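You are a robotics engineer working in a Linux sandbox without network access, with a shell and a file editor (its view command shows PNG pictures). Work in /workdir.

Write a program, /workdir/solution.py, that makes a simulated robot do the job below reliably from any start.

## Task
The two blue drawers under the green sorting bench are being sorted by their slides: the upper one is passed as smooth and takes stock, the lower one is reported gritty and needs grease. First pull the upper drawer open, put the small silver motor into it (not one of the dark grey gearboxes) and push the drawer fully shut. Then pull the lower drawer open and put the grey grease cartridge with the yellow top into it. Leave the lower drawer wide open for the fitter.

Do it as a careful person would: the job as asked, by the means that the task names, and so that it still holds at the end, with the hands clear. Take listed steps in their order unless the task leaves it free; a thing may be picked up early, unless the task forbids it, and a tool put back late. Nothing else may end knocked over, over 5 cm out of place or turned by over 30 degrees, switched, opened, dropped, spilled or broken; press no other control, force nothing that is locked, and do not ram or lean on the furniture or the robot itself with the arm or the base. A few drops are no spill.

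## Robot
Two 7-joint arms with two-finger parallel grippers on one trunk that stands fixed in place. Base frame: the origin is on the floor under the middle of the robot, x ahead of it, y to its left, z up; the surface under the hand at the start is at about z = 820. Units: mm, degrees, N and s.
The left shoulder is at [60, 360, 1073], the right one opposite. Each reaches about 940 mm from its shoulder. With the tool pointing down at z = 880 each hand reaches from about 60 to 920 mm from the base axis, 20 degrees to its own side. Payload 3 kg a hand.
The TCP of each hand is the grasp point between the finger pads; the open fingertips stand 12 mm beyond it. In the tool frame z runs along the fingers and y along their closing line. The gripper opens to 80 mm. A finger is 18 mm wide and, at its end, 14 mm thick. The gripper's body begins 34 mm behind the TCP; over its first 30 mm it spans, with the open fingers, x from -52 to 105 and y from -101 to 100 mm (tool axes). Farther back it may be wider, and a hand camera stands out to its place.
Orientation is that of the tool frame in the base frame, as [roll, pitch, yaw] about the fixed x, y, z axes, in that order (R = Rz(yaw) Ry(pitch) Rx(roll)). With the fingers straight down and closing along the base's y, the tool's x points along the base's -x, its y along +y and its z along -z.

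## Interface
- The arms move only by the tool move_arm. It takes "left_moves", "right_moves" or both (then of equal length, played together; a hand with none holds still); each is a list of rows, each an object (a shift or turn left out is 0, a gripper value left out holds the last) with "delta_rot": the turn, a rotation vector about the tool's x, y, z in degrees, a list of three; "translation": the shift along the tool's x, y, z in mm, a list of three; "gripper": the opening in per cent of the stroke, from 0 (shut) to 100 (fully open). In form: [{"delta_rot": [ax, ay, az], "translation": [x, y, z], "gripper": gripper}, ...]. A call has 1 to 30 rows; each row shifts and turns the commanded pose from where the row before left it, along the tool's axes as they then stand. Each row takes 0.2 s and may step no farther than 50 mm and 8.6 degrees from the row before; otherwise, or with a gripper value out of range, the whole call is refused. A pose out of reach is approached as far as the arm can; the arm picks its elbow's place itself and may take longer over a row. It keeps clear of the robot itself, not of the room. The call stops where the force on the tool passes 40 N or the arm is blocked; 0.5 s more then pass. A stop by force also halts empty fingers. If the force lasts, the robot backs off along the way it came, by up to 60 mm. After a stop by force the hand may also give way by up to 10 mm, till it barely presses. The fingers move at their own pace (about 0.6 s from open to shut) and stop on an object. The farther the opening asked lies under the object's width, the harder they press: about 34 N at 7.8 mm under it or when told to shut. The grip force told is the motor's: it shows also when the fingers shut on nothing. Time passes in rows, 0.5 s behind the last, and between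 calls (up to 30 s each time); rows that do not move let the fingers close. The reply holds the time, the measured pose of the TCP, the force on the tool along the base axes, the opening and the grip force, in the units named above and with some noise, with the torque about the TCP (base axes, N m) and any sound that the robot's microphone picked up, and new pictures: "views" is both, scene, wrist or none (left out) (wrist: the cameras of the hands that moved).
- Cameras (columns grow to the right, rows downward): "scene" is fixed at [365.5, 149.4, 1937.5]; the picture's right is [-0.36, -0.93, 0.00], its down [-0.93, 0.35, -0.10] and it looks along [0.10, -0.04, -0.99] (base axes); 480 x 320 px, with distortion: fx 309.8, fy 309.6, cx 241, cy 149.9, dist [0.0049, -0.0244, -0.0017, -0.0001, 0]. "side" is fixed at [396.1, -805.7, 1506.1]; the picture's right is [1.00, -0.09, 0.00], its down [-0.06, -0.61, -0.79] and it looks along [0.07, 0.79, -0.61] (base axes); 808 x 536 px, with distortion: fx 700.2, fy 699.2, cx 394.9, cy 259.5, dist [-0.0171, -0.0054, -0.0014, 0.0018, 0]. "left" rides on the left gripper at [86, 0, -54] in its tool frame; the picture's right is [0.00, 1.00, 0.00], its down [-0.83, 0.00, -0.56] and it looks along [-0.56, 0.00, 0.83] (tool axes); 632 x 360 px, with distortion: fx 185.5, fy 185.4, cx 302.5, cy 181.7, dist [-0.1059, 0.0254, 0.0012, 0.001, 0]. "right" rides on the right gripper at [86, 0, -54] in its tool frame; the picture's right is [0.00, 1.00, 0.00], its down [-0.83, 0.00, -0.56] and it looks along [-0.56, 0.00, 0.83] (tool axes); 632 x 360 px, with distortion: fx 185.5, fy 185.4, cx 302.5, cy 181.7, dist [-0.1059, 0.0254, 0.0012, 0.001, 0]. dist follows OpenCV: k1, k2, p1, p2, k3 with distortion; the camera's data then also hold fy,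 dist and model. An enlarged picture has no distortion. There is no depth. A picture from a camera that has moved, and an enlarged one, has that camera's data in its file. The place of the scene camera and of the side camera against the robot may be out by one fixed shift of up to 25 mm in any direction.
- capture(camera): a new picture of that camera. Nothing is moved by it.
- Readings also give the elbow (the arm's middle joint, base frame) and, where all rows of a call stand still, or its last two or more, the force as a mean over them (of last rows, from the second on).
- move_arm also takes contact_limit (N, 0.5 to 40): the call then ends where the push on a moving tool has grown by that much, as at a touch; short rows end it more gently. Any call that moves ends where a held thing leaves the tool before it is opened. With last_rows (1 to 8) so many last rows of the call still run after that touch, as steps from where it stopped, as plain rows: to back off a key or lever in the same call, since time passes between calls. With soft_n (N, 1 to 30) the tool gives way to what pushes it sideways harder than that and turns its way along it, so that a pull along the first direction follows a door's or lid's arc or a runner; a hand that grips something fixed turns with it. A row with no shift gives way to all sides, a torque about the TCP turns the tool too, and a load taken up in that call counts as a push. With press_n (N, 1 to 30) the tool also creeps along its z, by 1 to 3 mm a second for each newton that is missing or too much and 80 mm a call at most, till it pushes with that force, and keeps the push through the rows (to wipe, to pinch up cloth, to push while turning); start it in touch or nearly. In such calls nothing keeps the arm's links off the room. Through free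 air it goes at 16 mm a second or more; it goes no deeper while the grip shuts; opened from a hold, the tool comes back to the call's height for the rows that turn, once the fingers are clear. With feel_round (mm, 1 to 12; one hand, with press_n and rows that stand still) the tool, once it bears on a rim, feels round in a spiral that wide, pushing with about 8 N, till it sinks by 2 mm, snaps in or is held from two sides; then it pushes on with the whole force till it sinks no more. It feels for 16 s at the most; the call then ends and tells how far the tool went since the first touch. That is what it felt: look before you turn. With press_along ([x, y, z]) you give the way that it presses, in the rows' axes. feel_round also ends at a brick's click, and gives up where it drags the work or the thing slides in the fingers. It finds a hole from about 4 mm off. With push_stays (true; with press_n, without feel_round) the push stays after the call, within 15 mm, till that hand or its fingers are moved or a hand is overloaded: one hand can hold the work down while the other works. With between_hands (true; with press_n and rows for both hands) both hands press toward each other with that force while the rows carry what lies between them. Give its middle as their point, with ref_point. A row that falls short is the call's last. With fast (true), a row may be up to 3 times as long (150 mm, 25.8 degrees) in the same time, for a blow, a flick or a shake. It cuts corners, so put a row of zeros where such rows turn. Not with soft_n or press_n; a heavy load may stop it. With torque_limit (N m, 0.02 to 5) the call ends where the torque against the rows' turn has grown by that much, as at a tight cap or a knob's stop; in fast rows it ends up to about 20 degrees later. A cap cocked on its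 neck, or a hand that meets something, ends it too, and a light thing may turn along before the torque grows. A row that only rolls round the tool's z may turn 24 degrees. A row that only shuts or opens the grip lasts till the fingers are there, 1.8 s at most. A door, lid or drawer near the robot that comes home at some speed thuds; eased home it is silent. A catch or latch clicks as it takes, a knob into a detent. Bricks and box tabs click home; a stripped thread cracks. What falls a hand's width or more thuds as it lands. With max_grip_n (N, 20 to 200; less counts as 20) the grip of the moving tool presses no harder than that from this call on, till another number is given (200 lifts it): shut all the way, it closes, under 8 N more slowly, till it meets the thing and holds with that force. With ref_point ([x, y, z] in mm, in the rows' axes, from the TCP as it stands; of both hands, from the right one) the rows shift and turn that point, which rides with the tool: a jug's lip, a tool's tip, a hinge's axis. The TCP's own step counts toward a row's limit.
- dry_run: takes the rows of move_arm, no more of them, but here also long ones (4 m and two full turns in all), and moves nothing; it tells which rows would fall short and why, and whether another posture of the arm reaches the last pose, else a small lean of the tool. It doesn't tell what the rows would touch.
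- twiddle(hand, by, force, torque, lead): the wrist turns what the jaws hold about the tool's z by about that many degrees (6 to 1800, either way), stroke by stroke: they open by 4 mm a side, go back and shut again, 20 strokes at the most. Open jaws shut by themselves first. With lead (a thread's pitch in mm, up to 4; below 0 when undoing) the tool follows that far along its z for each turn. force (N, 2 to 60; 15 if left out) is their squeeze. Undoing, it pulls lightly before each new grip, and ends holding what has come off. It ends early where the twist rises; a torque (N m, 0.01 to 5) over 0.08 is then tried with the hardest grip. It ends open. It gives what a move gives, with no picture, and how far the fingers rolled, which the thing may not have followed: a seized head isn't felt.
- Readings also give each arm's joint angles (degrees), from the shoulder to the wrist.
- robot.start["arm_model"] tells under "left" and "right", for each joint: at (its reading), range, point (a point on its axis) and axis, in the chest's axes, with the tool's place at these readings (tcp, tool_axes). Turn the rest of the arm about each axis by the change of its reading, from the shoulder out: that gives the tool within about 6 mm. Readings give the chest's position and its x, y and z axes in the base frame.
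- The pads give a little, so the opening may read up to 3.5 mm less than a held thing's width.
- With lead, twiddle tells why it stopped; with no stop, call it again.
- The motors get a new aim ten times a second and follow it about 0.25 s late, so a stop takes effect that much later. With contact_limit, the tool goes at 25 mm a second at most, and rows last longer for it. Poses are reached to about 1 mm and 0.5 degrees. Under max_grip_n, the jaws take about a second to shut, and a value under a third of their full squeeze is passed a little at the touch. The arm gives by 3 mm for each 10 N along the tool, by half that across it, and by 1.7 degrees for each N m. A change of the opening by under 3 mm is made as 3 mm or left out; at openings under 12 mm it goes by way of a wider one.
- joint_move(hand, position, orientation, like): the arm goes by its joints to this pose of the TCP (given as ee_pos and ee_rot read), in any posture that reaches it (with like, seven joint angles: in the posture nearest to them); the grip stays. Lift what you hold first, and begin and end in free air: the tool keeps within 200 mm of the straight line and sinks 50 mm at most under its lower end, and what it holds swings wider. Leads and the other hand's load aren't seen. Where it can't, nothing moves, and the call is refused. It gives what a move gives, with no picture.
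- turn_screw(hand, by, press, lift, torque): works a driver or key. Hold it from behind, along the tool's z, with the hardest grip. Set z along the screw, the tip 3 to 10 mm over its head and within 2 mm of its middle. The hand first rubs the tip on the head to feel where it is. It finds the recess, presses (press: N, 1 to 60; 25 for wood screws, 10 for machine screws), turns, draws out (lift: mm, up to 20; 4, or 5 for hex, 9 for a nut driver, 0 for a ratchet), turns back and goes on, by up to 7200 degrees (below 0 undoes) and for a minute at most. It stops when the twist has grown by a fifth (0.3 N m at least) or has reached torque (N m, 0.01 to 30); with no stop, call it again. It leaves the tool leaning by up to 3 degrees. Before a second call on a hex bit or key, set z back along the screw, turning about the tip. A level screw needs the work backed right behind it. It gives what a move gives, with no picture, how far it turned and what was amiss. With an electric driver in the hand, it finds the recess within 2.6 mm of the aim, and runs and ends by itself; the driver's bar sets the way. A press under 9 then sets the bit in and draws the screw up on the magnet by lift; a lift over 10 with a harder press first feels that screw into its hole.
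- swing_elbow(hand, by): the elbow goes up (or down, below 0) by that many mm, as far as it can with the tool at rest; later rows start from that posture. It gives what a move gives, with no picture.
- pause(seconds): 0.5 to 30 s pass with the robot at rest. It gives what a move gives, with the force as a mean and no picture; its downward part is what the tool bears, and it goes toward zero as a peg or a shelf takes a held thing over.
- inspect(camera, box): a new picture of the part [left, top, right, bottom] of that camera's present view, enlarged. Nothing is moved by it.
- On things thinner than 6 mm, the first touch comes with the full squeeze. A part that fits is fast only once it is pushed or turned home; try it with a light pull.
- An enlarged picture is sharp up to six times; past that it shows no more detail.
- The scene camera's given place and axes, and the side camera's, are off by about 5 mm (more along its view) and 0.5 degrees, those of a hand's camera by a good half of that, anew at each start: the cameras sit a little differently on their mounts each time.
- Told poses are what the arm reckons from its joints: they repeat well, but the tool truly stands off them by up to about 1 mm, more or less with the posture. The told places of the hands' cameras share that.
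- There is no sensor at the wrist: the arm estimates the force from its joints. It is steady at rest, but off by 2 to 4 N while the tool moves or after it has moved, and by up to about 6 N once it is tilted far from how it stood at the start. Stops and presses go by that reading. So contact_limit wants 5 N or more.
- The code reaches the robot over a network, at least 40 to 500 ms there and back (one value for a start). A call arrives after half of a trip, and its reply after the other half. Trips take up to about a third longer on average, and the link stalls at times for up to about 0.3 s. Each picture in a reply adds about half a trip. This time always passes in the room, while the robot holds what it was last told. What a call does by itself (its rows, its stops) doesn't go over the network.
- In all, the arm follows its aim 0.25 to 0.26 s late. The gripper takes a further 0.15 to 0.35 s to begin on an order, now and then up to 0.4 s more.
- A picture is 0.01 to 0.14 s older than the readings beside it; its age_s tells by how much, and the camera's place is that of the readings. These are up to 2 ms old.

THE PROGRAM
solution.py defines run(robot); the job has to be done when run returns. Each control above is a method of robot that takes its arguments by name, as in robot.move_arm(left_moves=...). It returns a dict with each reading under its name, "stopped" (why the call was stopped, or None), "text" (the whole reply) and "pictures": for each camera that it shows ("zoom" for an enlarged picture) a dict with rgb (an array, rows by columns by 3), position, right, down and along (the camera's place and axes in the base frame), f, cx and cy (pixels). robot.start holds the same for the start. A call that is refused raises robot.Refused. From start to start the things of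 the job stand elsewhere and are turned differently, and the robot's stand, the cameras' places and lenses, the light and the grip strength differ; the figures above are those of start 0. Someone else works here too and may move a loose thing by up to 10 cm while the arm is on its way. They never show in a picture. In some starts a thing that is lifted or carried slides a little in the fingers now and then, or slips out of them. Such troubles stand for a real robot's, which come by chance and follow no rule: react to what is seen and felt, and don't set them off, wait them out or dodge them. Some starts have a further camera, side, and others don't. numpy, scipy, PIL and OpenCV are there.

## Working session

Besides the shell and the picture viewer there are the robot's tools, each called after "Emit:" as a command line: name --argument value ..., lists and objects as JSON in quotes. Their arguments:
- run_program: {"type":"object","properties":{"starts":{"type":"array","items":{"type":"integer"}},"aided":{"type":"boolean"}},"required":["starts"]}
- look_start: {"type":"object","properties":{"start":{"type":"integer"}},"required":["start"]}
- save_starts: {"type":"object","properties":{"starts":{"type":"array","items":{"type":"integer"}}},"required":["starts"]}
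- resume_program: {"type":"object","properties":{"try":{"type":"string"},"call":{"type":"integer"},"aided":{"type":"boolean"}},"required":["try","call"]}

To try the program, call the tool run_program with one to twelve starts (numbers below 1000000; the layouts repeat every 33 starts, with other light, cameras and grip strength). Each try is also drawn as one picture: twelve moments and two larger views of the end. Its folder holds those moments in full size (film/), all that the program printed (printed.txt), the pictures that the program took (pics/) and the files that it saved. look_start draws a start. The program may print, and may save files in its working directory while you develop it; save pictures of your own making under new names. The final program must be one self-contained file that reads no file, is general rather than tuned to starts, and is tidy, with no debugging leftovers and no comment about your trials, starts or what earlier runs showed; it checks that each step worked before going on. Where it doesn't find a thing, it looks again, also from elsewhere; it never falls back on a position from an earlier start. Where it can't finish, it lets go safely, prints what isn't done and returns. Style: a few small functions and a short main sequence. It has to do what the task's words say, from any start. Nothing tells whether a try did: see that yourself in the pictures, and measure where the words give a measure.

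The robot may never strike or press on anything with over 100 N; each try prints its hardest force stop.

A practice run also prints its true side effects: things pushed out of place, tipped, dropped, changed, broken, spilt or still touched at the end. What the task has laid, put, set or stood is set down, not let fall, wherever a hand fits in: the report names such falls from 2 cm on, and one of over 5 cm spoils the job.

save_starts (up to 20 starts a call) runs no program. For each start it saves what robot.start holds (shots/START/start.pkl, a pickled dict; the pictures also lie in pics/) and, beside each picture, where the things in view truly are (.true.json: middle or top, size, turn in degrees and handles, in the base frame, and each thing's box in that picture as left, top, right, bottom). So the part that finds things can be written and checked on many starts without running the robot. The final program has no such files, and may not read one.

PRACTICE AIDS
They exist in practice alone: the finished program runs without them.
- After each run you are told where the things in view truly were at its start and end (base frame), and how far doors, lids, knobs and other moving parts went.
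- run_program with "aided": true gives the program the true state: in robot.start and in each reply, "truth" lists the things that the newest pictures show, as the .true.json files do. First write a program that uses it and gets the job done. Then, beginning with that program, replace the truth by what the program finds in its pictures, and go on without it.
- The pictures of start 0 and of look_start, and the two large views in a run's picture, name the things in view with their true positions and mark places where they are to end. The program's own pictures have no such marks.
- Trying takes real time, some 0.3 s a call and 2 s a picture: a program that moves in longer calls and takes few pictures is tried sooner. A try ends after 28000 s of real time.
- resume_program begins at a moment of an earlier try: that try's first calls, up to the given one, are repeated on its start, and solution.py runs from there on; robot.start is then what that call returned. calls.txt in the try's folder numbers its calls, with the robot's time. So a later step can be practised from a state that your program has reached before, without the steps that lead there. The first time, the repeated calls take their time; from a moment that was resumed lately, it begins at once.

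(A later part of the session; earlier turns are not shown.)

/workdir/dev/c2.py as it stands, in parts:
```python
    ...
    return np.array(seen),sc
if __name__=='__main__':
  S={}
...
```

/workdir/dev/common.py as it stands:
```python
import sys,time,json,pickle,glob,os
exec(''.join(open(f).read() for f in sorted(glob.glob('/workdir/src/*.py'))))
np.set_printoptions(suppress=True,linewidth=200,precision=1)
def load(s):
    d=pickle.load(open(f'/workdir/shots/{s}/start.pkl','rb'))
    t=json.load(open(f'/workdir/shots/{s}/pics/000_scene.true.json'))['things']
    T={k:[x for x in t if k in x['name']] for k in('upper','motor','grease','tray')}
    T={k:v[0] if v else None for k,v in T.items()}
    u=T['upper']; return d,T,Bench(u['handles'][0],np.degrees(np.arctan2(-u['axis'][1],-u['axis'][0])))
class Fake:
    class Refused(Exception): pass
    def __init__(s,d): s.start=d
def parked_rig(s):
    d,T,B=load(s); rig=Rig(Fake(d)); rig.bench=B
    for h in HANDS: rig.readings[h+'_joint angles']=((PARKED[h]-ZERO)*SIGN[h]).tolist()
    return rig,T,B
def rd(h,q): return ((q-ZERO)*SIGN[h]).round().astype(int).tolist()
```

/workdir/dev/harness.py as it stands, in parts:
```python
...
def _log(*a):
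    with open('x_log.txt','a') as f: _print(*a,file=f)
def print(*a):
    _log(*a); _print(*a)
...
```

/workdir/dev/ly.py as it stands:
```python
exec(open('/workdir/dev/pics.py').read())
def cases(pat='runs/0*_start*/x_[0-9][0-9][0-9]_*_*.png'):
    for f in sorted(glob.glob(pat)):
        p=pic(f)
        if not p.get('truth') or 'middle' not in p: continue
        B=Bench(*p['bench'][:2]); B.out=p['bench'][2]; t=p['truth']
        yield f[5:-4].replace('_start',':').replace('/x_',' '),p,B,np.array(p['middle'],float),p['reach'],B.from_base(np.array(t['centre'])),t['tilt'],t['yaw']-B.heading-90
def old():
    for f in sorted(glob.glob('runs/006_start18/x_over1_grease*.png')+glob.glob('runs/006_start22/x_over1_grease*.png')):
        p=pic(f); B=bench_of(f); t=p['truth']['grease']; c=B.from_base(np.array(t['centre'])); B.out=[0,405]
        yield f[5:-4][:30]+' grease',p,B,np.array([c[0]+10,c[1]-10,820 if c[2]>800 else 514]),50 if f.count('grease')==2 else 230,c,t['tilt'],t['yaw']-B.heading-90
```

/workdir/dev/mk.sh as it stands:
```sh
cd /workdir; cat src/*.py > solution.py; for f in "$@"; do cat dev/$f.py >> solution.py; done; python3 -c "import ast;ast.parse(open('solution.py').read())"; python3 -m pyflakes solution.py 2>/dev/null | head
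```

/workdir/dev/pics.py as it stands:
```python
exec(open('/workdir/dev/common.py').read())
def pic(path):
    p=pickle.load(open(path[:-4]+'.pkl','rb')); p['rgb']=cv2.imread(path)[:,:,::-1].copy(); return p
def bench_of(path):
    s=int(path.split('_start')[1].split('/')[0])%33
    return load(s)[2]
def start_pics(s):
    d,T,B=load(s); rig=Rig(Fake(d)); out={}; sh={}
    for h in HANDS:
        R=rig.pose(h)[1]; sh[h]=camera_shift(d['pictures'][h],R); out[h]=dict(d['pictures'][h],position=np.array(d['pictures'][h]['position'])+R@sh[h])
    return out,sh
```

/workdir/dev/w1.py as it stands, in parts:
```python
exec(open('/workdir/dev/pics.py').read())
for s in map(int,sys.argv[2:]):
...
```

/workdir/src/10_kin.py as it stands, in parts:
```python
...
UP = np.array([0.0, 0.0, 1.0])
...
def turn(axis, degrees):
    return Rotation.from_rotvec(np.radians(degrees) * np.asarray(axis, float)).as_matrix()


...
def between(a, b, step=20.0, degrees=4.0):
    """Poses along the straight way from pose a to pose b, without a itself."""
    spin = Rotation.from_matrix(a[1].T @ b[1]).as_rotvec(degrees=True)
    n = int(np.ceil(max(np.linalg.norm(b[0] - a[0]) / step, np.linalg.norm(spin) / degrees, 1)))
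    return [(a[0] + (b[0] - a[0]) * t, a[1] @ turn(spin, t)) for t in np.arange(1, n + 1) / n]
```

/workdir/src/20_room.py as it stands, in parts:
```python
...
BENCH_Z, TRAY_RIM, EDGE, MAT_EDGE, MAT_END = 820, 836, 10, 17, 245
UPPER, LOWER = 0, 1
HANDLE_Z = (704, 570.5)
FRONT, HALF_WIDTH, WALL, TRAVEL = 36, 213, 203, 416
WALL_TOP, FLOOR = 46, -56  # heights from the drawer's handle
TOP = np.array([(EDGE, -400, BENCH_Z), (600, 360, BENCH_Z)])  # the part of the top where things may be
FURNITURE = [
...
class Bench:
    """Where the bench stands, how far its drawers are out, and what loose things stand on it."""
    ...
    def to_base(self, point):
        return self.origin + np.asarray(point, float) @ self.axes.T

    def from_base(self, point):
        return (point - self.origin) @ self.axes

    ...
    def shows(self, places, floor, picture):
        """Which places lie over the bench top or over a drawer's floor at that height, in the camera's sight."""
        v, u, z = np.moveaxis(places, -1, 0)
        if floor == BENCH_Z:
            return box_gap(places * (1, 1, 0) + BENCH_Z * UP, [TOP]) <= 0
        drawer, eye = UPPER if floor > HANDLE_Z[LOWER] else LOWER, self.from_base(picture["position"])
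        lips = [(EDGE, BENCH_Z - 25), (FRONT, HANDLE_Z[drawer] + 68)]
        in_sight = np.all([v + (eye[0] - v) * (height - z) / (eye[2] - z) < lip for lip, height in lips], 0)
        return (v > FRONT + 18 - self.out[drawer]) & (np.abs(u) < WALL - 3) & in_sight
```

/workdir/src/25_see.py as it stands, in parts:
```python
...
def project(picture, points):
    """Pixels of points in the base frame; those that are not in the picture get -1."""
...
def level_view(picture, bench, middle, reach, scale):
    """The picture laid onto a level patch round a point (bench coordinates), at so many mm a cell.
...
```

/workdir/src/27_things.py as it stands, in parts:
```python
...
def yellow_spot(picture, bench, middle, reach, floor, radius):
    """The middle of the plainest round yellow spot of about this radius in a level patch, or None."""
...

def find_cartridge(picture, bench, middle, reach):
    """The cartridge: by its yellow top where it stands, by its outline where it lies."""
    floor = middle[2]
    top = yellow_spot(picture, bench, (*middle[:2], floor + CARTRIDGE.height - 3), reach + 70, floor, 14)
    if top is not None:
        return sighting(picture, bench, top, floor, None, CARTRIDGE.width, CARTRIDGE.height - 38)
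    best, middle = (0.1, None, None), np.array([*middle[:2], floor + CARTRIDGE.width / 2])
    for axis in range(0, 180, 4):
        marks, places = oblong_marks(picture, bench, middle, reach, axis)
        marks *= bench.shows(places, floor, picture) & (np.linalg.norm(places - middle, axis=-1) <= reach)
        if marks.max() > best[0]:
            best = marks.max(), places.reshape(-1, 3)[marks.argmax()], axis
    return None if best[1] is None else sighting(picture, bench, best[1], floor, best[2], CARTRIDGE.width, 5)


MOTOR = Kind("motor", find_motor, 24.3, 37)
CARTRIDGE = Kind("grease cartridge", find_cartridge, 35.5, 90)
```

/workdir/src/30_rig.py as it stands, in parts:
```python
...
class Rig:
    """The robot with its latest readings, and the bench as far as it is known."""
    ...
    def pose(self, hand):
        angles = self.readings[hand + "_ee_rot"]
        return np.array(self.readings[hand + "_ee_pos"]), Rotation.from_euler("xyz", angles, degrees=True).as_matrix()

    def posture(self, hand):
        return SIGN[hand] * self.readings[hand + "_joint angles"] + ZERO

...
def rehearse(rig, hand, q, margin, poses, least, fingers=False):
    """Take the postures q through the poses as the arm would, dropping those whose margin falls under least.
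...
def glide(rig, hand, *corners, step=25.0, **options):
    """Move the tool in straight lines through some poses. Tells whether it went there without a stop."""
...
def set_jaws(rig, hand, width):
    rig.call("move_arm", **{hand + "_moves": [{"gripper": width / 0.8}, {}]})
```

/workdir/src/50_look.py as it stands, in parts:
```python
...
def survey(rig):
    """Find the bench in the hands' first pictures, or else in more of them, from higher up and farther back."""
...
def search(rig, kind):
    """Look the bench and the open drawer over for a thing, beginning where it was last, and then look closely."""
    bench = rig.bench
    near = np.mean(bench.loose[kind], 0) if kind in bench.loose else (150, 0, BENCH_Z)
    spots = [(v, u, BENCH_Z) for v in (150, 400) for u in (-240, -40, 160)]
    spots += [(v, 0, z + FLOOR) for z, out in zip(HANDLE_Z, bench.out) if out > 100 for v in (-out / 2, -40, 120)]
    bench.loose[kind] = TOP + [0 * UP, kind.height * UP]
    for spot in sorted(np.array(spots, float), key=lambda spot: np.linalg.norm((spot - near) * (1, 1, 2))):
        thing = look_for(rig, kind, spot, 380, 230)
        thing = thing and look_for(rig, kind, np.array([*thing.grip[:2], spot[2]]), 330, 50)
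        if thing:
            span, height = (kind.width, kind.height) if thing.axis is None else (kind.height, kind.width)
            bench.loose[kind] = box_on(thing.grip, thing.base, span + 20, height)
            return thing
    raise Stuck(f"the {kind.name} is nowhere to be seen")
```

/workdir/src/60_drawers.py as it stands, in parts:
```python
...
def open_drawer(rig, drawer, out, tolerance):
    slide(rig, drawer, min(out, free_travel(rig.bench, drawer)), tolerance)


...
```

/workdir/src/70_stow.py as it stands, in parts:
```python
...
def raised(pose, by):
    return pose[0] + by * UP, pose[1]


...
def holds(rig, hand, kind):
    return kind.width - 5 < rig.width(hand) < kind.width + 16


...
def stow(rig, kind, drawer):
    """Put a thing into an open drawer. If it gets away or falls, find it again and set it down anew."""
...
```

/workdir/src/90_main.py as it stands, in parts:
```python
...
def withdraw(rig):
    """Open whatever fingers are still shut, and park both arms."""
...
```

View /tmp/miss.png

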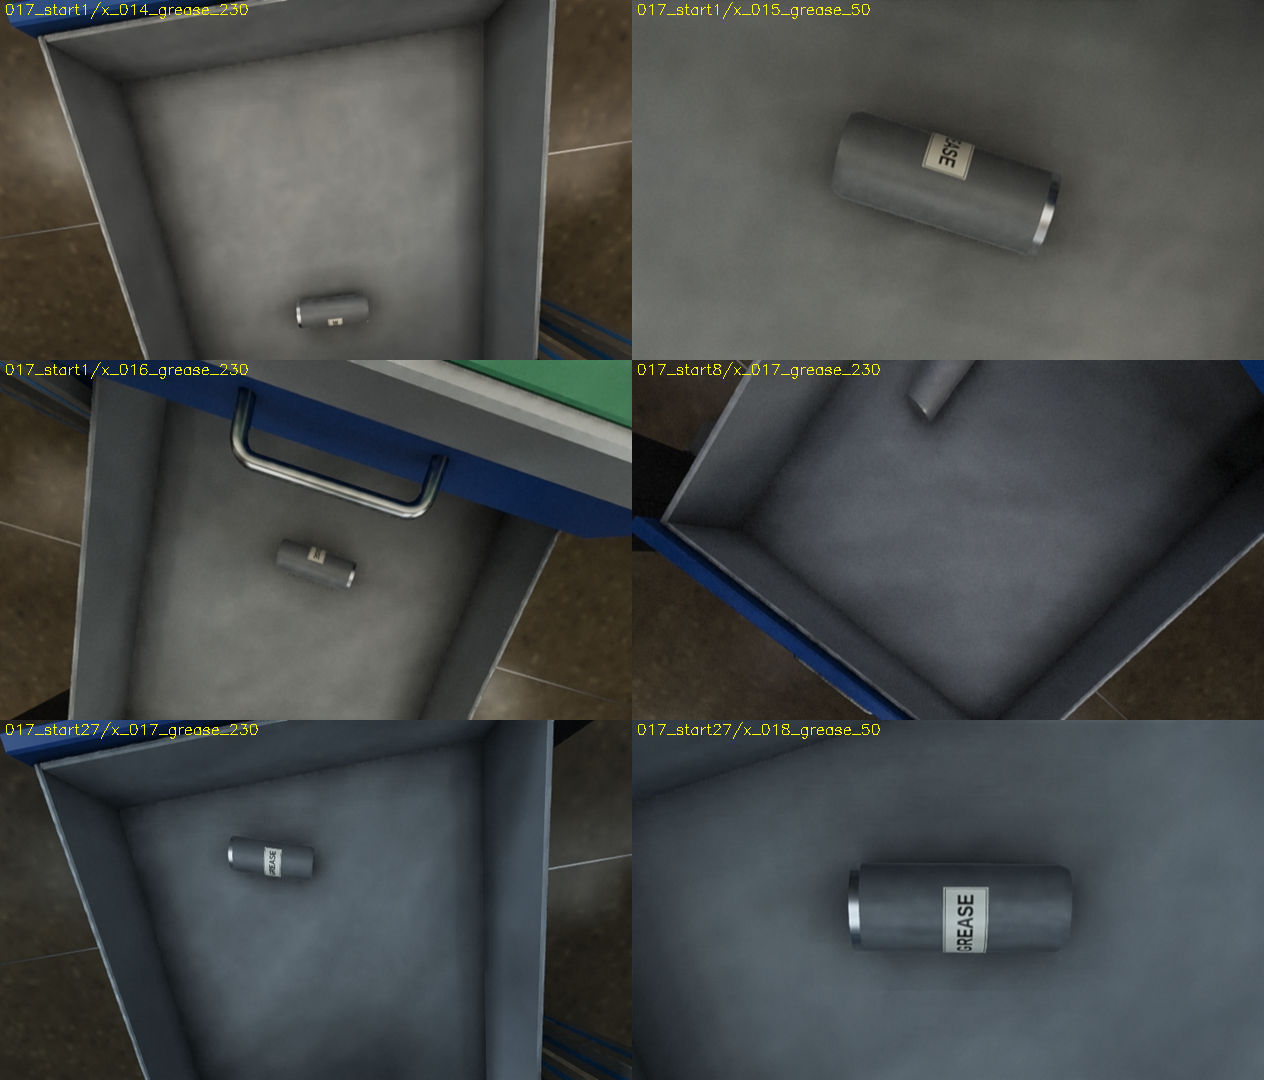

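```bash
cd /workdir && cat > dev/l4.py <<'E'
exec(open('/workdir/dev/pics.py').read())
import re
def dataset():
    """positives: lying cartridge fully in view, with truth or with a trusted find; negatives: none lying."""
    pos,neg=[],[]
    for f in sorted(glob.glob('runs/0*_start*/x_[0-9][0-9][0-9]_*_*.png')):
        p=pic(f)
        if 'middle' not in p: continue
        B=Bench(*p['bench'][:2]); B.out=p['bench'][2]; m=np.array(p['middle'],float); r=p['reach']; t=p.get('truth')
        n=f[5:-4].replace('_start',':').replace('/x_',' '); run=int(n[:3]); s=int(n[4:].split()[0])
        if 'grease' in n and t and t['tilt']>60:
            c=B.from_base(np.array(t['centre'])); ax=t['yaw']-B.heading-90; d=turn(UP,ax)[:,0]
            px=project(p,B.to_base(np.array([c-52*d,c+52*d,c+25*np.cross(d,UP),c-25*np.cross(d,UP)])))
            same=abs(c[2]-m[2]-18)<25
            if same and (px>=0).all() and np.linalg.norm((c-m)[:2])<r: pos.append((n,f,m,r,c,ax))
            elif not same or (px<0).all(): neg.append((n,f,m,r,None,None))
        elif run>=14 and not(s in(75,82) and m[2]<600) and run!=17 or t and 'grease' in n:
            if 'grease' in n and yellow_spot(p,B,(*m[:2],m[2]+87),r+70,m[2],14) is not None: continue
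            if 'motor' in n and (s%4 or r<100 and s%8): continue
            neg.append((n,f,m,r,None,None))
    return pos,neg
if not os.path.exists('/tmp/ds.pkl'): pickle.dump(dataset(),open('/tmp/ds.pkl','wb'))
pos,neg=pickle.load(open('/tmp/ds.pkl','rb'))
def best(fn,f,m,r,step=4):
    p=pic(f); B=Bench(*p['bench'][:2]); B.out=p['bench'][2]
    b=(0,np.zeros(3),0); fl=m[2]; m=np.array([*m[:2],fl+17.75])
    for ax in range(0,180,step):
        k,pl=fn(p,B,m,r,ax); k*=B.shows(pl,fl,p)&(np.linalg.norm(pl-m,axis=-1)<=r)
        if k.max()>b[0]: b=k.max(),pl.reshape(-1,3)[k.argmax()],ax
    return b
def edge_marks(picture, bench, middle, reach, axis):
    scale, turned = 1.0 if reach < 100 else 1.5, Bench(bench.to_base(middle), bench.heading + axis)
    colours, seen, places = level_view(picture, turned, (0, 0, middle[2]), reach + 55, scale)
    grey = colours.min(-1)
    if middle[2] > BENCH_Z:
        grey = np.maximum(grey, 0.7 * np.percentile(colours[seen][:, 1], 75))
    inside = ndimage.minimum_filter(seen, 9)
    along, across = (ndimage.gaussian_filter(np.log(grey + 25), 1, order=o) * inside / scale for o in ((1, 0), (0, 1)))
    cells=lambda x: np.round(np.divide(x, scale)).astype(int)
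    def edges(slope, length, play, *offsets):
        s = ndimage.maximum_filter(np.abs(ndimage.uniform_filter(slope, np.maximum(cells(length),1))), np.maximum(cells(play),1))
        return [np.roll(s, cells(by), (0, 1)) for by in offsets]
    sides = edges(across, (24, 1), (1, 5), *itertools.product((-26, 26), (-19, 19)))
    ends = edges(along, (1, 14), (7, 1), (-45, 0), (45, 0))
    marks = 1 / (1 / np.maximum(sides + ends, 1e-4)).mean(0)
    return 10*marks, bench.from_base(turned.to_base(places))
def report(fn,which):
    if 'p' in which:
        out=[]
        for n,f,m,r,c,ax in pos:
            s,pl,a=best(fn,f,m,r); e=((pl-c)@turn(UP,ax))[:2].round(); out.append((round(float(s),3),n,int(m[2]),e.tolist(),round((a-ax+90)%180-90)))
        print(len(out),'positives; lowest:'); [print(' ',*x) for x in sorted(out)[:12]]
        print(' off:'); [print(' ',*x) for x in out if max(map(abs,x[3]))>(4 if '_50' in x[1] else 12) or abs(x[4])>6]
    if 'n' in which:
        out=[]
        for n,f,m,r,c,ax in neg:
            s,pl,a=best(fn,f,m,r,8); out.append((round(float(s),3),n,pl.round().astype(int).tolist(),a))
        print(len(out),'negatives; highest on bench:'); [print(' ',*x) for x in sorted([x for x in out if x[2][2]>800])[::-1][:6]]
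        print(' in drawers:'); [print(' ',*x) for x in sorted([x for x in out if x[2][2]<800])[::-1][:6]]
if __name__=='__main__' and len(sys.argv)>2: report(globals()[sys.argv[1]],sys.argv[2])
E
rm -f /tmp/ds.pkl; python3 dev/l4.py; (timeout 560 python3 dev/l4.py edge_marks p > /tmp/m1.txt;  timeout 300 python3 dev/l4.py oblong_marks p >> /tmp/m1.txt) & (timeout 560 python3 dev/l4.py edge_marks n > /tmp/m2.txt); wait; cat /tmp/m1.txt /tmp/m2.txt
```

```text
69 positives; lowest:
  0.228 017:1 017_grease_230 514 [160.0, -179.0] 12
  0.269 017:27 015_grease_230 514 [1.0, 11.0] 7
  0.279 011:2 012_grease_230 514 [-2.0, 7.0] -3
  0.28 008:22 015_grease_230 514 [1.0, 5.0] 2
  0.299 017:0 023_grease_230 514 [-0.0, -1.0] 0
  0.307 017:8 013_grease_230 514 [1.0, 4.0] -1
  0.313 017:8 020_grease_230 514 [4.0, -3.0] 7
  0.313 017:8 022_grease_230 514 [-1.0, 4.0] 0
  0.324 017:0 019_grease_230 514 [1.0, -3.0] -4
  0.326 017:27 007_grease_230 514 [4.0, -7.0] 0
  0.328 008:22 017_grease_230 514 [-2.0, 3.0] 3
  0.333 017:0 009_grease_230 514 [1.0, 6.0] 0
 off:
  0.445 008:22 016_grease_50 514 [1.0, 5.0] 2
  0.534 017:1 016_grease_230 514 [80.0, -96.0] -4
  0.228 017:1 017_grease_230 514 [160.0, -179.0] 12
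  0.407 017:27 009_grease_230 514 [-3.0, 5.0] -7
  0.413 017:27 011_grease_230 514 [-4.0, -3.0] 8
  0.269 017:27 015_grease_230 514 [1.0, 11.0] 7
  0.569 017:8 018_grease_230 514 [117.0, -56.0] 88
  0.313 017:8 020_grease_230 514 [4.0, -3.0] 7
  0.475 017:8 025_grease_50 514 [5.0, -3.0] -1
  0.475 017:8 027_grease_50 514 [-0.0, -5.0] -1
69 positives; lowest:
  0.071 017:1 015_grease_50 514 [1.0, 4.0] 0
  0.079 017:1 018_grease_50 514 [0.0, 4.0] 0
  0.091 017:1 016_grease_230 514 [-37.0, -114.0] 0
  0.098 017:27 018_grease_50 514 [1.0, 0.0] 3
  0.108 017:27 010_grease_50 514 [2.0, 0.0] 1
  0.132 017:0 018_grease_50 514 [1.0, 3.0] 1
  0.152 017:0 016_grease_50 514 [1.0, -2.0] 2
  0.159 008:22 017_grease_230 514 [1.0, 1.0] 3
  0.163 017:8 022_grease_230 514 [-1.0, -0.0] 0
  0.178 017:27 015_grease_230 514 [-0.0, 4.0] -1
  0.186 017:8 016_grease_50 514 [2.0, -7.0] -4
  0.187 017:0 019_grease_230 514 [3.0, -0.0] 0
 off:
  0.249 017:0 012_grease_50 514 [5.0, 3.0] -1
  0.091 017:1 016_grease_230 514 [-37.0, -114.0] 0
  0.241 017:27 014_grease_50 514 [-5.0, 0.0] 1
  0.186 017:8 016_grease_50 514 [2.0, -7.0] -4
77 negatives; highest on bench:
  0.49 015:72 004_motor_50 [277, -62, 838] 88
  0.215 017:27 026_grease_50 [532, 294, 838] 152
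  0.202 017:1 024_grease_50 [527, 294, 838] 152
  0.179 014:64 003_motor_230 [38, 135, 838] 104
  0.168 016:88 003_motor_230 [18, 119, 838] 136
  0.11 017:27 025_grease_230 [485, 298, 838] 32
 in drawers:
  0.252 014:64 005_motor_230 [-279, 176, 666] 48
  0.234 015:72 005_motor_230 [-279, -200, 666] 40
  0.22 015:68 005_motor_230 [-279, -200, 666] 40
  0.219 014:56 005_motor_230 [-278, 174, 666] 48
  0.217 016:84 008_motor_230 [-279, 160, 666] 48
  0.213 017:27 020_grease_230 [111, -169, 532] 176
```

```bash
cd /workdir && cat > dev/l5.py <<'E'
import sys; args=sys.argv[1:]; sys.argv=sys.argv[:1]
exec(open('/workdir/dev/l4.py').read())
def parts(picture, bench, middle, reach, axis):
    scale, turned = 1.0 if reach < 100 else 2.0, Bench(bench.to_base(middle), bench.heading + axis)
    colours, seen, places = level_view(picture, turned, (0, 0, middle[2]), reach + 60, scale)
    grey = np.where(seen, colours.min(-1), np.median(colours[seen].min(-1)))
    if middle[2] > BENCH_Z:
        grey = np.maximum(grey, 0.7 * np.percentile(colours[seen][:, 1], 75))
    shade = ndimage.gaussian_filter(np.log(grey + 25), 1.5 / scale)
    along, across = np.gradient(shade, scale)
    cells=lambda x: np.round(np.divide(x, scale)).astype(int)
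    def patches(values, gather, size, *offsets):
        values = gather(values, np.maximum(cells(size),1))
        return np.array([np.roll(values, cells(by), (0, 1)) for by in offsets])
    mean, most = ndimage.uniform_filter, ndimage.maximum_filter
    sides = patches(np.abs(mean(across, (cells(24),1))), most, (1, 6), *itertools.product((-26, 26), (-19, 19)))
    ends = patches(np.abs(mean(along, (1,cells(14)))), most, (6, 1), (-45, 0), (45, 0))
    edge = 1 / (1 / np.maximum([*sides, *ends], 1e-4)).mean(0)
    rough = np.hypot(along, across)
    inner = patches(rough, mean, (20, 16), (-25,0),(25,0)).max(0)
    outer = patches(rough, mean, (110, 8), (0,-32),(0,32)).mean(0)/2+patches(rough, mean, (8,56), (-57,0),(57,0)).mean(0)/2
    ok=ndimage.minimum_filter(seen, int(20 / scale))
    return 10*edge*ok,10*inner,10*outer, bench.from_base(turned.to_base(places))
V={'e':lambda e,i,o:e,'e-i/2-o/2':lambda e,i,o:e-i/2-o/2,'e-o':lambda e,i,o:e-o,'e-i':lambda e,i,o:e-i,'ratio':lambda e,i,o:e/(i+o+.15),'ratio2':lambda e,i,o:e/(.5*i+o+.1)}
def allbest(f,m,r,step):
    p=pic(f); B=Bench(*p['bench'][:2]); B.out=p['bench'][2]
    b={k:(0,np.zeros(3),0) for k in V}; fl=m[2]; m=np.array([*m[:2],fl+17.75])
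    for ax in range(0,180,step):
        e,i,o,pl=parts(p,B,m,r,ax); ok=B.shows(pl,fl,p)&(np.linalg.norm(pl-m,axis=-1)<=r)
        for n,fn in V.items():
            k=fn(e,i,o)*ok
            if k.max()>b[n][0]: b[n]=k.max(),pl.reshape(-1,3)[k.argmax()],ax
    return b
if args[0]=='p':
    R=[(n,m,c,ax,allbest(f,m,r,4)) for n,f,m,r,c,ax in pos]
    for k in V:
        out=[(round(float(b[k][0]),2),n,((b[k][1]-c)@turn(UP,ax))[:2].round().astype(int).tolist(),round((b[k][2]-ax+90)%180-90)) for n,m,c,ax,b in R]
        cl=[x for x in out if '_50' in x[1]]
        print(k,'lowest wide',[x[0] for x in sorted(out) if '_230' in x[1]][:5],'close',[x[0] for x in sorted(cl)][:5],'close err',np.abs([x[2]+[x[3]] for x in cl]).max(0),'lost',[x[:2] for x in out if max(map(abs,x[2]))>15])
else:
    R=[(n,m,allbest(f,m,r,8)) for n,f,m,r,c,ax in neg]
    for k in V: print(k,sorted([(round(float(b[k][0]),2),n) for n,m,b in R])[::-1][:5])
E
(timeout 560 python3 dev/l5.py p > /tmp/m1.txt) & (timeout 560 python3 dev/l5.py n > /tmp/m2.txt); wait; cat /tmp/m1.txt /tmp/m2.txt; python3 - <<'E'
import pickle,collections
pos,neg=pickle.load(open('/tmp/ds.pkl','rb')); print(collections.Counter((int(x[2][2]),x[3]) for x in pos),collections.Counter((int(x[2][2]),x[3]) for x in neg))
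E
```

```text
e lowest wide [0.24, 0.24, 0.26, 0.27, 0.27] close [0.34, 0.34, 0.35, 0.35, 0.35] close err [4 8 5] lost [(0.51, '017:1 016_grease_230'), (0.43, '017:8 018_grease_230')]
e-i/2-o/2 lowest wide [0.06, 0.08, 0.09, 0.11, 0.11] close [0.14, 0.19, 0.19, 0.19, 0.2] close err [4 8 5] lost []
e-o lowest wide [0.12, 0.13, 0.15, 0.15, 0.16] close [0.23, 0.23, 0.24, 0.24, 0.25] close err [4 8 5] lost [(0.27, '017:1 016_grease_230'), (0.12, '017:27 015_grease_230')]
e-i lowest wide [0.03, 0.07, 0.07, 0.07, 0.07] close [0.05, 0.12, 0.13, 0.13, 0.14] close err [ 7  7 20] lost [(0.18, '017:1 016_grease_230'), (0.03, '017:27 015_grease_230'), (0.07, '017:8 018_grease_230')]
ratio lowest wide [0.48, 0.5, 0.55, 0.57, 0.57] close [0.59, 0.73, 0.74, 0.74, 0.75] close err [7 8 5] lost []
ratio2 lowest wide [0.72, 0.79, 0.82, 0.85, 0.86] close [0.95, 1.1, 1.11, 1.12, 1.12] close err [6 8 5] lost [(0.72, '017:27 015_grease_230')]
e [(0.32, '015:72 004_motor_50'), (0.24, '014:64 005_motor_230'), (0.22, '017:27 026_grease_50'), (0.2, '016:88 005_motor_230'), (0.2, '016:84 008_motor_230')]
e-i/2-o/2 [(0.15, '015:72 004_motor_50'), (0.09, '014:64 003_motor_230'), (0.07, '017:27 020_grease_230'), (0.05, '017:27 026_grease_50'), (0.04, '015:72 005_motor_230')]
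e-o [(0.25, '015:72 004_motor_50'), (0.1, '014:64 003_motor_230'), (0.08, '017:27 026_grease_50'), (0.07, '015:68 005_motor_230'), (0.06, '016:88 003_motor_230')]
e-i [(0.19, '015:72 004_motor_50'), (0.12, '014:64 003_motor_230'), (0.11, '017:27 020_grease_230'), (0.1, '017:27 026_grease_50'), (0.08, '017:1 024_grease_50')]
ratio [(0.73, '015:72 004_motor_50'), (0.55, '014:64 003_motor_230'), (0.48, '017:27 020_grease_230'), (0.45, '017:27 026_grease_50'), (0.39, '015:72 005_motor_230')]
ratio2 [(0.95, '015:72 004_motor_50'), (0.71, '014:64 003_motor_230'), (0.64, '017:27 026_grease_50'), (0.62, '017:27 020_grease_230'), (0.55, '015:68 005_motor_230')]
Counter({(514, 230): 35, (514, 50): 34}) Counter({(820, 230): 45, (820, 50): 17, (648, 230): 9, (648, 50): 5, (514, 230): 1})
```

```bash
cd /workdir && cat > dev/l6.py <<'E'
import sys; args=sys.argv[1:]; sys.argv=sys.argv[:1]
exec(open('/workdir/dev/l4.py').read())
def parts(picture, bench, middle, reach, axis):
    scale, turned = 1.0 if reach < 100 else 2.0, Bench(bench.to_base(middle), bench.heading + axis)
    colours, seen, places = level_view(picture, turned, (0, 0, middle[2]), reach + 55, scale)
    grey = np.where(seen, colours.min(-1), np.median(colours[seen].min(-1)))
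    if middle[2] > BENCH_Z:  # the mat and the black tray count alike
        grey = np.maximum(grey, 0.7 * np.percentile(colours[seen][:, 1], 75))
    shade = ndimage.gaussian_filter(np.log(grey + 25), 1.5 / scale)
    def patches(gather, size, *offsets):
        values = gather(shade, np.round(np.divide(size, scale)).astype(int))
        return np.array([np.roll(values, np.round(np.divide(by, scale)).astype(int), (0, 1)) for by in offsets])
    darkest, mean = ndimage.minimum_filter, ndimage.uniform_filter
    halves = patches(darkest, (24, 12), (-26, 0), (26, 0))
    soft = patches(mean, (24, 16), (-26, 0), (26, 0))
    shadow = patches(mean, (24, 4), (-26, -20), (-26, 20), (26, -20), (26, 20))
    ends = patches(mean, (6, 18), (-40, 0), (40, 0)) - patches(mean, (6, 18), (-50, 0), (50, 0))
    waist = patches(mean, (26, 18), (0, 0)) - patches(mean, (26, 4), (0, -20), (0, 20)).min(0)
    even = 1 - np.clip(2 * np.abs(halves[0] - halves[1]) - 0.4, 0, 1)
    H=lambda *x: even / (1 / np.maximum(np.vstack(x), 1e-3)).mean(0) * darkest(seen, int(20 / scale))
    sides=halves[[0,0,1,1]]-shadow; sides2=soft[[0,0,1,1]]-shadow
    far=patches(mean,(70,8),(0,-38),(0,38))-patches(mean,(70,4),(0,-21),(0,21))
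    return dict(old=H(sides,ends+.01,waist),lift3=H(sides+.03,ends+.03,waist),lift5=H(sides+.05,ends+.04,waist),soft=H(sides2,ends+.02,waist),
      softfar=H(sides2,ends+.03,waist,far.max(0)[None]+.02),mix=H((sides+sides2)/2+.02,ends+.03,waist)), bench.from_base(turned.to_base(places)),(sides,ends,waist)
def allbest(p,B,m,r,step):
    b={}; fl=m[2]; m=np.array([*m[:2],fl+17.75])
    for ax in range(0,180,step):
        K,pl,raw=parts(p,B,m,r,ax); ok=B.shows(pl,fl,p)&(np.linalg.norm(pl-m,axis=-1)<=r)
        for n,k in K.items():
            k=k*ok
            if k.max()>=b.get(n,(0,))[0]: b[n]=k.max(),pl.reshape(-1,3)[k.argmax()],ax,np.vstack(raw).reshape(7,-1)[:,k.argmax()]
    return b
def get(f):
    p=pic(f); B=Bench(*p['bench'][:2]); B.out=p['bench'][2]; return p,B
if args[0]=='p':
    R=[(n,m,c,ax,allbest(*get(f),m,r,4)) for n,f,m,r,c,ax in pos]
    for f in sorted(glob.glob('runs/006_start18/x_over1_grease*.png')+glob.glob('runs/006_start22/x_over1_grease*.png')):
        p=pic(f); B=bench_of(f); t=p['truth']['grease']; c=B.from_base(np.array(t['centre'])); B.out=[0,405]; r=50 if f.count('grease')==2 else 230
        m=np.array([c[0]+10,c[1]-10,820 if c[2]>800 else 514])
        if t['tilt']>60: R.append((f'old{int(m[2])}_{r}',m,c,t['yaw']-B.heading-90,allbest(p,B,m,r,4)))
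    print(len(R),[ (n,round(float(b['old'][0]),2)) for n,m,c,ax,b in R if 'old' in n])
    for n,m,c,ax,b in R:
        if b['old'][0]<.11: print(n,(100*b['old'][3]).round())
    for k in R[0][4]:
        out=[(round(float(b[k][0]),2),n,((b[k][1]-c)@turn(UP,ax))[:2].round().astype(int).tolist(),round((b[k][2]-ax+90)%180-90)) for n,m,c,ax,b in R]
        cl=[x for x in out if '_50' in x[1]]
        print(k,'lowest wide',[x[0] for x in sorted(out) if '_230' in x[1]][:4],'close',[x[0] for x in sorted(cl)][:5],'close err',np.abs([x[2]+[x[3]] for x in cl]).max(0),'lost',[x[:2] for x in out if max(map(abs,x[2]))>15])
else:
    R=[(n,m,allbest(*get(f),m,r,8)) for n,f,m,r,c,ax in neg]
    for k in R[0][2]:
        for w in ('_230','_50'): print(k,sorted([(round(float(b[k][0]),2),n.replace('grease','g').replace('motor','m')) for n,m,b in R if w in n])[::-1][:4])
E
(timeout 570 python3 dev/l6.py p > /tmp/m1.txt) & (timeout 570 python3 dev/l6.py n > /tmp/m2.txt); wait; cat /tmp/m1.txt /tmp/m2.txt
```

```text
73 [('old820_230', 0.36), ('old820_50', 0.36), ('old514_230', 0.25), ('old514_50', 0.19)]
017:1 015_grease_50 [ 3. 44.  2. 48. 20. 10. 23.]
017:1 016_grease_230 [12. 16.  6. 33.  2. 37. 48.]
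017:1 018_grease_50 [ 4. 44.  2. 50. 21. 13. 25.]
017:27 010_grease_50 [ 4. 26.  5. 25. 14. 31. 62.]
017:27 018_grease_50 [24.  6. 40.  3. 15. 20. 81.]
old lowest wide [0.09, 0.16, 0.16, 0.18] close [0.07, 0.08, 0.1, 0.11, 0.13] close err [5 7 4] lost [(0.09, '017:1 016_grease_230'), (0.25, 'old514_230')]
lift3 lowest wide [0.14, 0.19, 0.2, 0.21] close [0.13, 0.14, 0.15, 0.16, 0.18] close err [5 7 4] lost [(0.14, '017:1 016_grease_230'), (0.28, 'old514_230')]
lift5 lowest wide [0.16, 0.21, 0.22, 0.23] close [0.16, 0.17, 0.19, 0.19, 0.21] close err [5 7 4] lost [(0.16, '017:1 016_grease_230'), (0.3, 'old514_230')]
soft lowest wide [0.2, 0.22, 0.22, 0.23] close [0.21, 0.21, 0.22, 0.22, 0.22] close err [5 4 4] lost [(0.26, '017:1 016_grease_230'), (0.29, 'old514_230')]
softfar lowest wide [0.12, 0.19, 0.22, 0.24] close [0.12, 0.21, 0.22, 0.22, 0.22] close err [5 4 4] lost [(0.19, '017:1 016_grease_230'), (0.25, 'old514_230')]
mix lowest wide [0.17, 0.2, 0.21, 0.23] close [0.17, 0.17, 0.19, 0.2, 0.2] close err [5 6 4] lost [(0.17, '017:1 016_grease_230'), (0.29, 'old514_230')]
old [(0.1, '017:27 020_g_230'), (0.08, '017:27 025_g_230'), (0.04, '017:27 022_g_230'), (0.04, '017:1 023_g_230')]
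old [(0.09, '015:72 004_m_50'), (0.02, '016:80 010_m_50'), (0.02, '014:64 006_m_50'), (0.01, '016:88 006_m_50')]
lift3 [(0.14, '017:27 020_g_230'), (0.11, '017:27 025_g_230'), (0.07, '017:27 022_g_230'), (0.07, '017:1 020_g_230')]
lift3 [(0.11, '015:72 004_m_50'), (0.06, '016:80 010_m_50'), (0.05, '016:88 004_m_50'), (0.05, '016:80 004_m_50')]
lift5 [(0.17, '017:27 020_g_230'), (0.13, '017:27 025_g_230'), (0.09, '017:27 022_g_230'), (0.09, '016:80 009_m_230')]
lift5 [(0.12, '015:72 004_m_50'), (0.08, '016:80 010_m_50'), (0.07, '015:72 006_m_50'), (0.07, '014:64 006_m_50')]
soft [(0.16, '017:27 025_g_230'), (0.14, '017:27 022_g_230'), (0.14, '017:27 020_g_230'), (0.14, '010:34 012_g_230')]
soft [(0.17, '015:72 004_m_50'), (0.11, '010:34 019_g_50'), (0.1, '017:1 024_g_50'), (0.09, '017:27 026_g_50')]
softfar [(0.13, '010:34 012_g_230'), (0.11, '017:27 025_g_230'), (0.11, '017:27 022_g_230'), (0.11, '016:80 007_m_230')]
softfar [(0.15, '015:72 004_m_50'), (0.1, '010:34 019_g_50'), (0.09, '017:1 024_g_50'), (0.08, '017:27 026_g_50')]
mix [(0.15, '017:27 020_g_230'), (0.13, '017:27 025_g_230'), (0.11, '017:27 022_g_230'), (0.11, '010:34 012_g_230')]
mix [(0.13, '015:72 004_m_50'), (0.09, '017:1 024_g_50'), (0.09, '010:34 019_g_50'), (0.07, '017:27 026_g_50')]
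```

```bash
cd /workdir && python3 - <<'E'
p='src/27_things.py'; s=open(p).read()
def rep(a,b):
    global s
    assert s.count(a)==1,a; s=s.replace(a,b)
a=s.index('    def patches(gather'); b=s.index('def find_cartridge')
s=s[:a]+'''    def patches(size, *offsets):
        values = ndimage.uniform_filter(shade, np.round(np.divide(size, scale)).astype(int))
        return np.array([np.roll(values, np.round(np.divide(by, scale)).astype(int), (0, 1)) for by in offsets])

    halves = patches((24, 16), (-26, 0), (26, 0))
    sides = halves[[0, 0, 1, 1]] - patches((24, 4), (-26, -20), (-26, 20), (26, -20), (26, 20))
    ends = patches((6, 18), (-40, 0), (40, 0)) - patches((6, 18), (-50, 0), (50, 0))
    waist = patches((26, 18), (0, 0)) - patches((26, 4), (0, -20), (0, 20)).min(0)
    even = 1 - np.clip(2 * np.abs(halves[0] - halves[1]) - 0.4, 0, 1)
    marks = even / (1 / np.maximum(np.vstack([sides, ends + 0.02, waist]), 1e-3)).mean(0)
    return marks * ndimage.minimum_filter(seen, int(20 / scale)), bench.from_base(turned.to_base(places))


'''+s[b:]
rep('best, middle = (0.1, None, None)','best, middle = (0.15, None, None)')
open(p,'w').write(s)
p='src/20_room.py'; s=open(p).read()
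rep('''        lips = [(EDGE, BENCH_Z - 25), (FRONT, HANDLE_Z[drawer] + 68)]
''','''        lips = [(EDGE, BENCH_Z - 25), (FRONT, HANDLE_Z[drawer] + 68), (-10, HANDLE_Z[UPPER])][:2 + drawer]
''')
open(p,'w').write(s)
E
(timeout 560 python3 dev/l4.py oblong_marks p > /tmp/m1.txt) & (timeout 560 python3 dev/l4.py oblong_marks n > /tmp/m2.txt); wait; cat /tmp/m1.txt /tmp/m2.txt
```

```text
69 positives; lowest:
  0.159 017:1 016_grease_230 514 [-7.0, 1.0] -4
  0.204 017:8 022_grease_230 514 [-1.0, 2.0] 0
  0.206 017:1 015_grease_50 514 [-1.0, 0.0] 0
  0.208 017:1 018_grease_50 514 [-2.0, 0.0] 0
  0.216 017:27 010_grease_50 514 [1.0, -1.0] -3
  0.22 017:0 016_grease_50 514 [1.0, -0.0] -2
  0.222 017:27 015_grease_230 514 [-0.0, 4.0] -1
  0.224 008:22 017_grease_230 514 [1.0, 0.0] -1
  0.227 011:2 012_grease_230 514 [-2.0, 1.0] -3
  0.236 017:8 023_grease_50 514 [-0.0, -0.0] 0
  0.237 017:27 018_grease_50 514 [-0.0, 1.0] -1
  0.239 017:0 023_grease_230 514 [3.0, 0.0] 0
 off:
  0.283 017:0 012_grease_50 514 [5.0, 3.0] -1
77 negatives; highest on bench:
  0.165 017:27 025_grease_230 [493, 315, 838] 168
  0.144 010:34 012_grease_230 [25, -379, 838] 80
  0.14 015:72 004_motor_50 [270, -73, 838] 96
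  0.137 017:27 022_grease_230 [304, 312, 838] 168
  0.13 014:67 001_grease_230 [22, -92, 838] 80
  0.128 015:78 001_grease_230 [22, -92, 838] 80
 in drawers:
  0.14 017:27 020_grease_230 [-27, 122, 532] 64
  0.068 015:72 005_motor_230 [-146, -40, 666] 88
  0.06 016:80 010_motor_50 [-59, 11, 666] 96
  0.058 016:88 006_motor_50 [-142, -35, 666] 80
  0.058 014:56 005_motor_230 [-110, -24, 666] 152
  0.057 016:80 009_motor_230 [-126, 7, 666] 168
```

```bash
cd /workdir && python3 - <<'E'
def rep(a,b):
    global s
    assert s.count(a)==1,a; s=s.replace(a,b)
p='src/20_room.py'; s=open(p).read()
rep('''        drawer, eye = UPPER if floor > HANDLE_Z[LOWER] else LOWER, self.from_base(picture["position"])
        lips = [(EDGE, BENCH_Z - 25), (FRONT, HANDLE_Z[drawer] + 68), (-10, HANDLE_Z[UPPER])][:2 + drawer]
''','''        drawer, eye = UPPER if floor > HANDLE_Z[LOWER] else LOWER, self.from_base(picture["position"])
        lips = [(lip, height) for lip, height in OVERHANGS if height > HANDLE_Z[drawer]]
''')
rep('''TOP = np.array([(EDGE''','''OVERHANGS = ((EDGE, 795), (FRONT, 772), (-10, HANDLE_Z[UPPER]), (FRONT, 638))  # edges that hide a drawer's back
TOP = np.array([(EDGE''')
open(p,'w').write(s)
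p='src/50_look.py'; s=open(p).read()
rep('''    spots += [(v, 0, z + FLOOR) for z, out in zip(HANDLE_Z, bench.out) if out > 100 for v in (-out / 2, -40, 120)]
''','''    spots += [(v, u, z + FLOOR) for z, out in zip(HANDLE_Z, bench.out) if out > 100
              for v in (-out / 2, -40, 120) for u in (0, -140, 140)]
''')
open(p,'w').write(s)
E
cat > dev/x7.py <<'E'
def run(robot):
    rig=Rig(robot); survey(rig); b=rig.bench
    rnd=np.random.default_rng(int(b.origin.sum()*1000))
    global set_down
    proper=set_down; left=[5]
    def toss(rig,kind,carry):
        h=carry.hand
        if left[0]<=0: return proper(rig,kind,carry)
        left[0]-=1
        glide(rig,h,*carry.way,step=20)
        if not holds(rig,h,kind): return False
        now=rig.pose(h)
        for _ in range(30):
            p=b.to_base((rnd.uniform(-150,-25),rnd.uniform(-50,50),rnd.uniform(800,880)))
            t=(p,turn(turn(UP,rnd.random()*360)[:,0],rnd.uniform(5,25))@now[1]); up=(np.array([*now[0][:2],max(p[2],now[0][2])]),now[1])
            if rehearse(rig,h,rig.posture(h)[None],np.array([20.]),between(now,up)+between(up,t),8,True)[0].size: glide(rig,h,up,t); break
        set_jaws(rig,h,70); _log('TOSS',b.from_base(rig.pose(h)[0]).round()); glide(rig,h,raised(rig.pose(h),30)); return False
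    set_down=toss
    try:
        search(rig,CARTRIDGE)
        open_drawer(rig,UPPER,340,45)
        stow(rig,MOTOR,UPPER)
    except Stuck as e: print('STUCK',e)
    withdraw(rig)
E
sh dev/mk.sh harness x7
```

```text
(no output)
```

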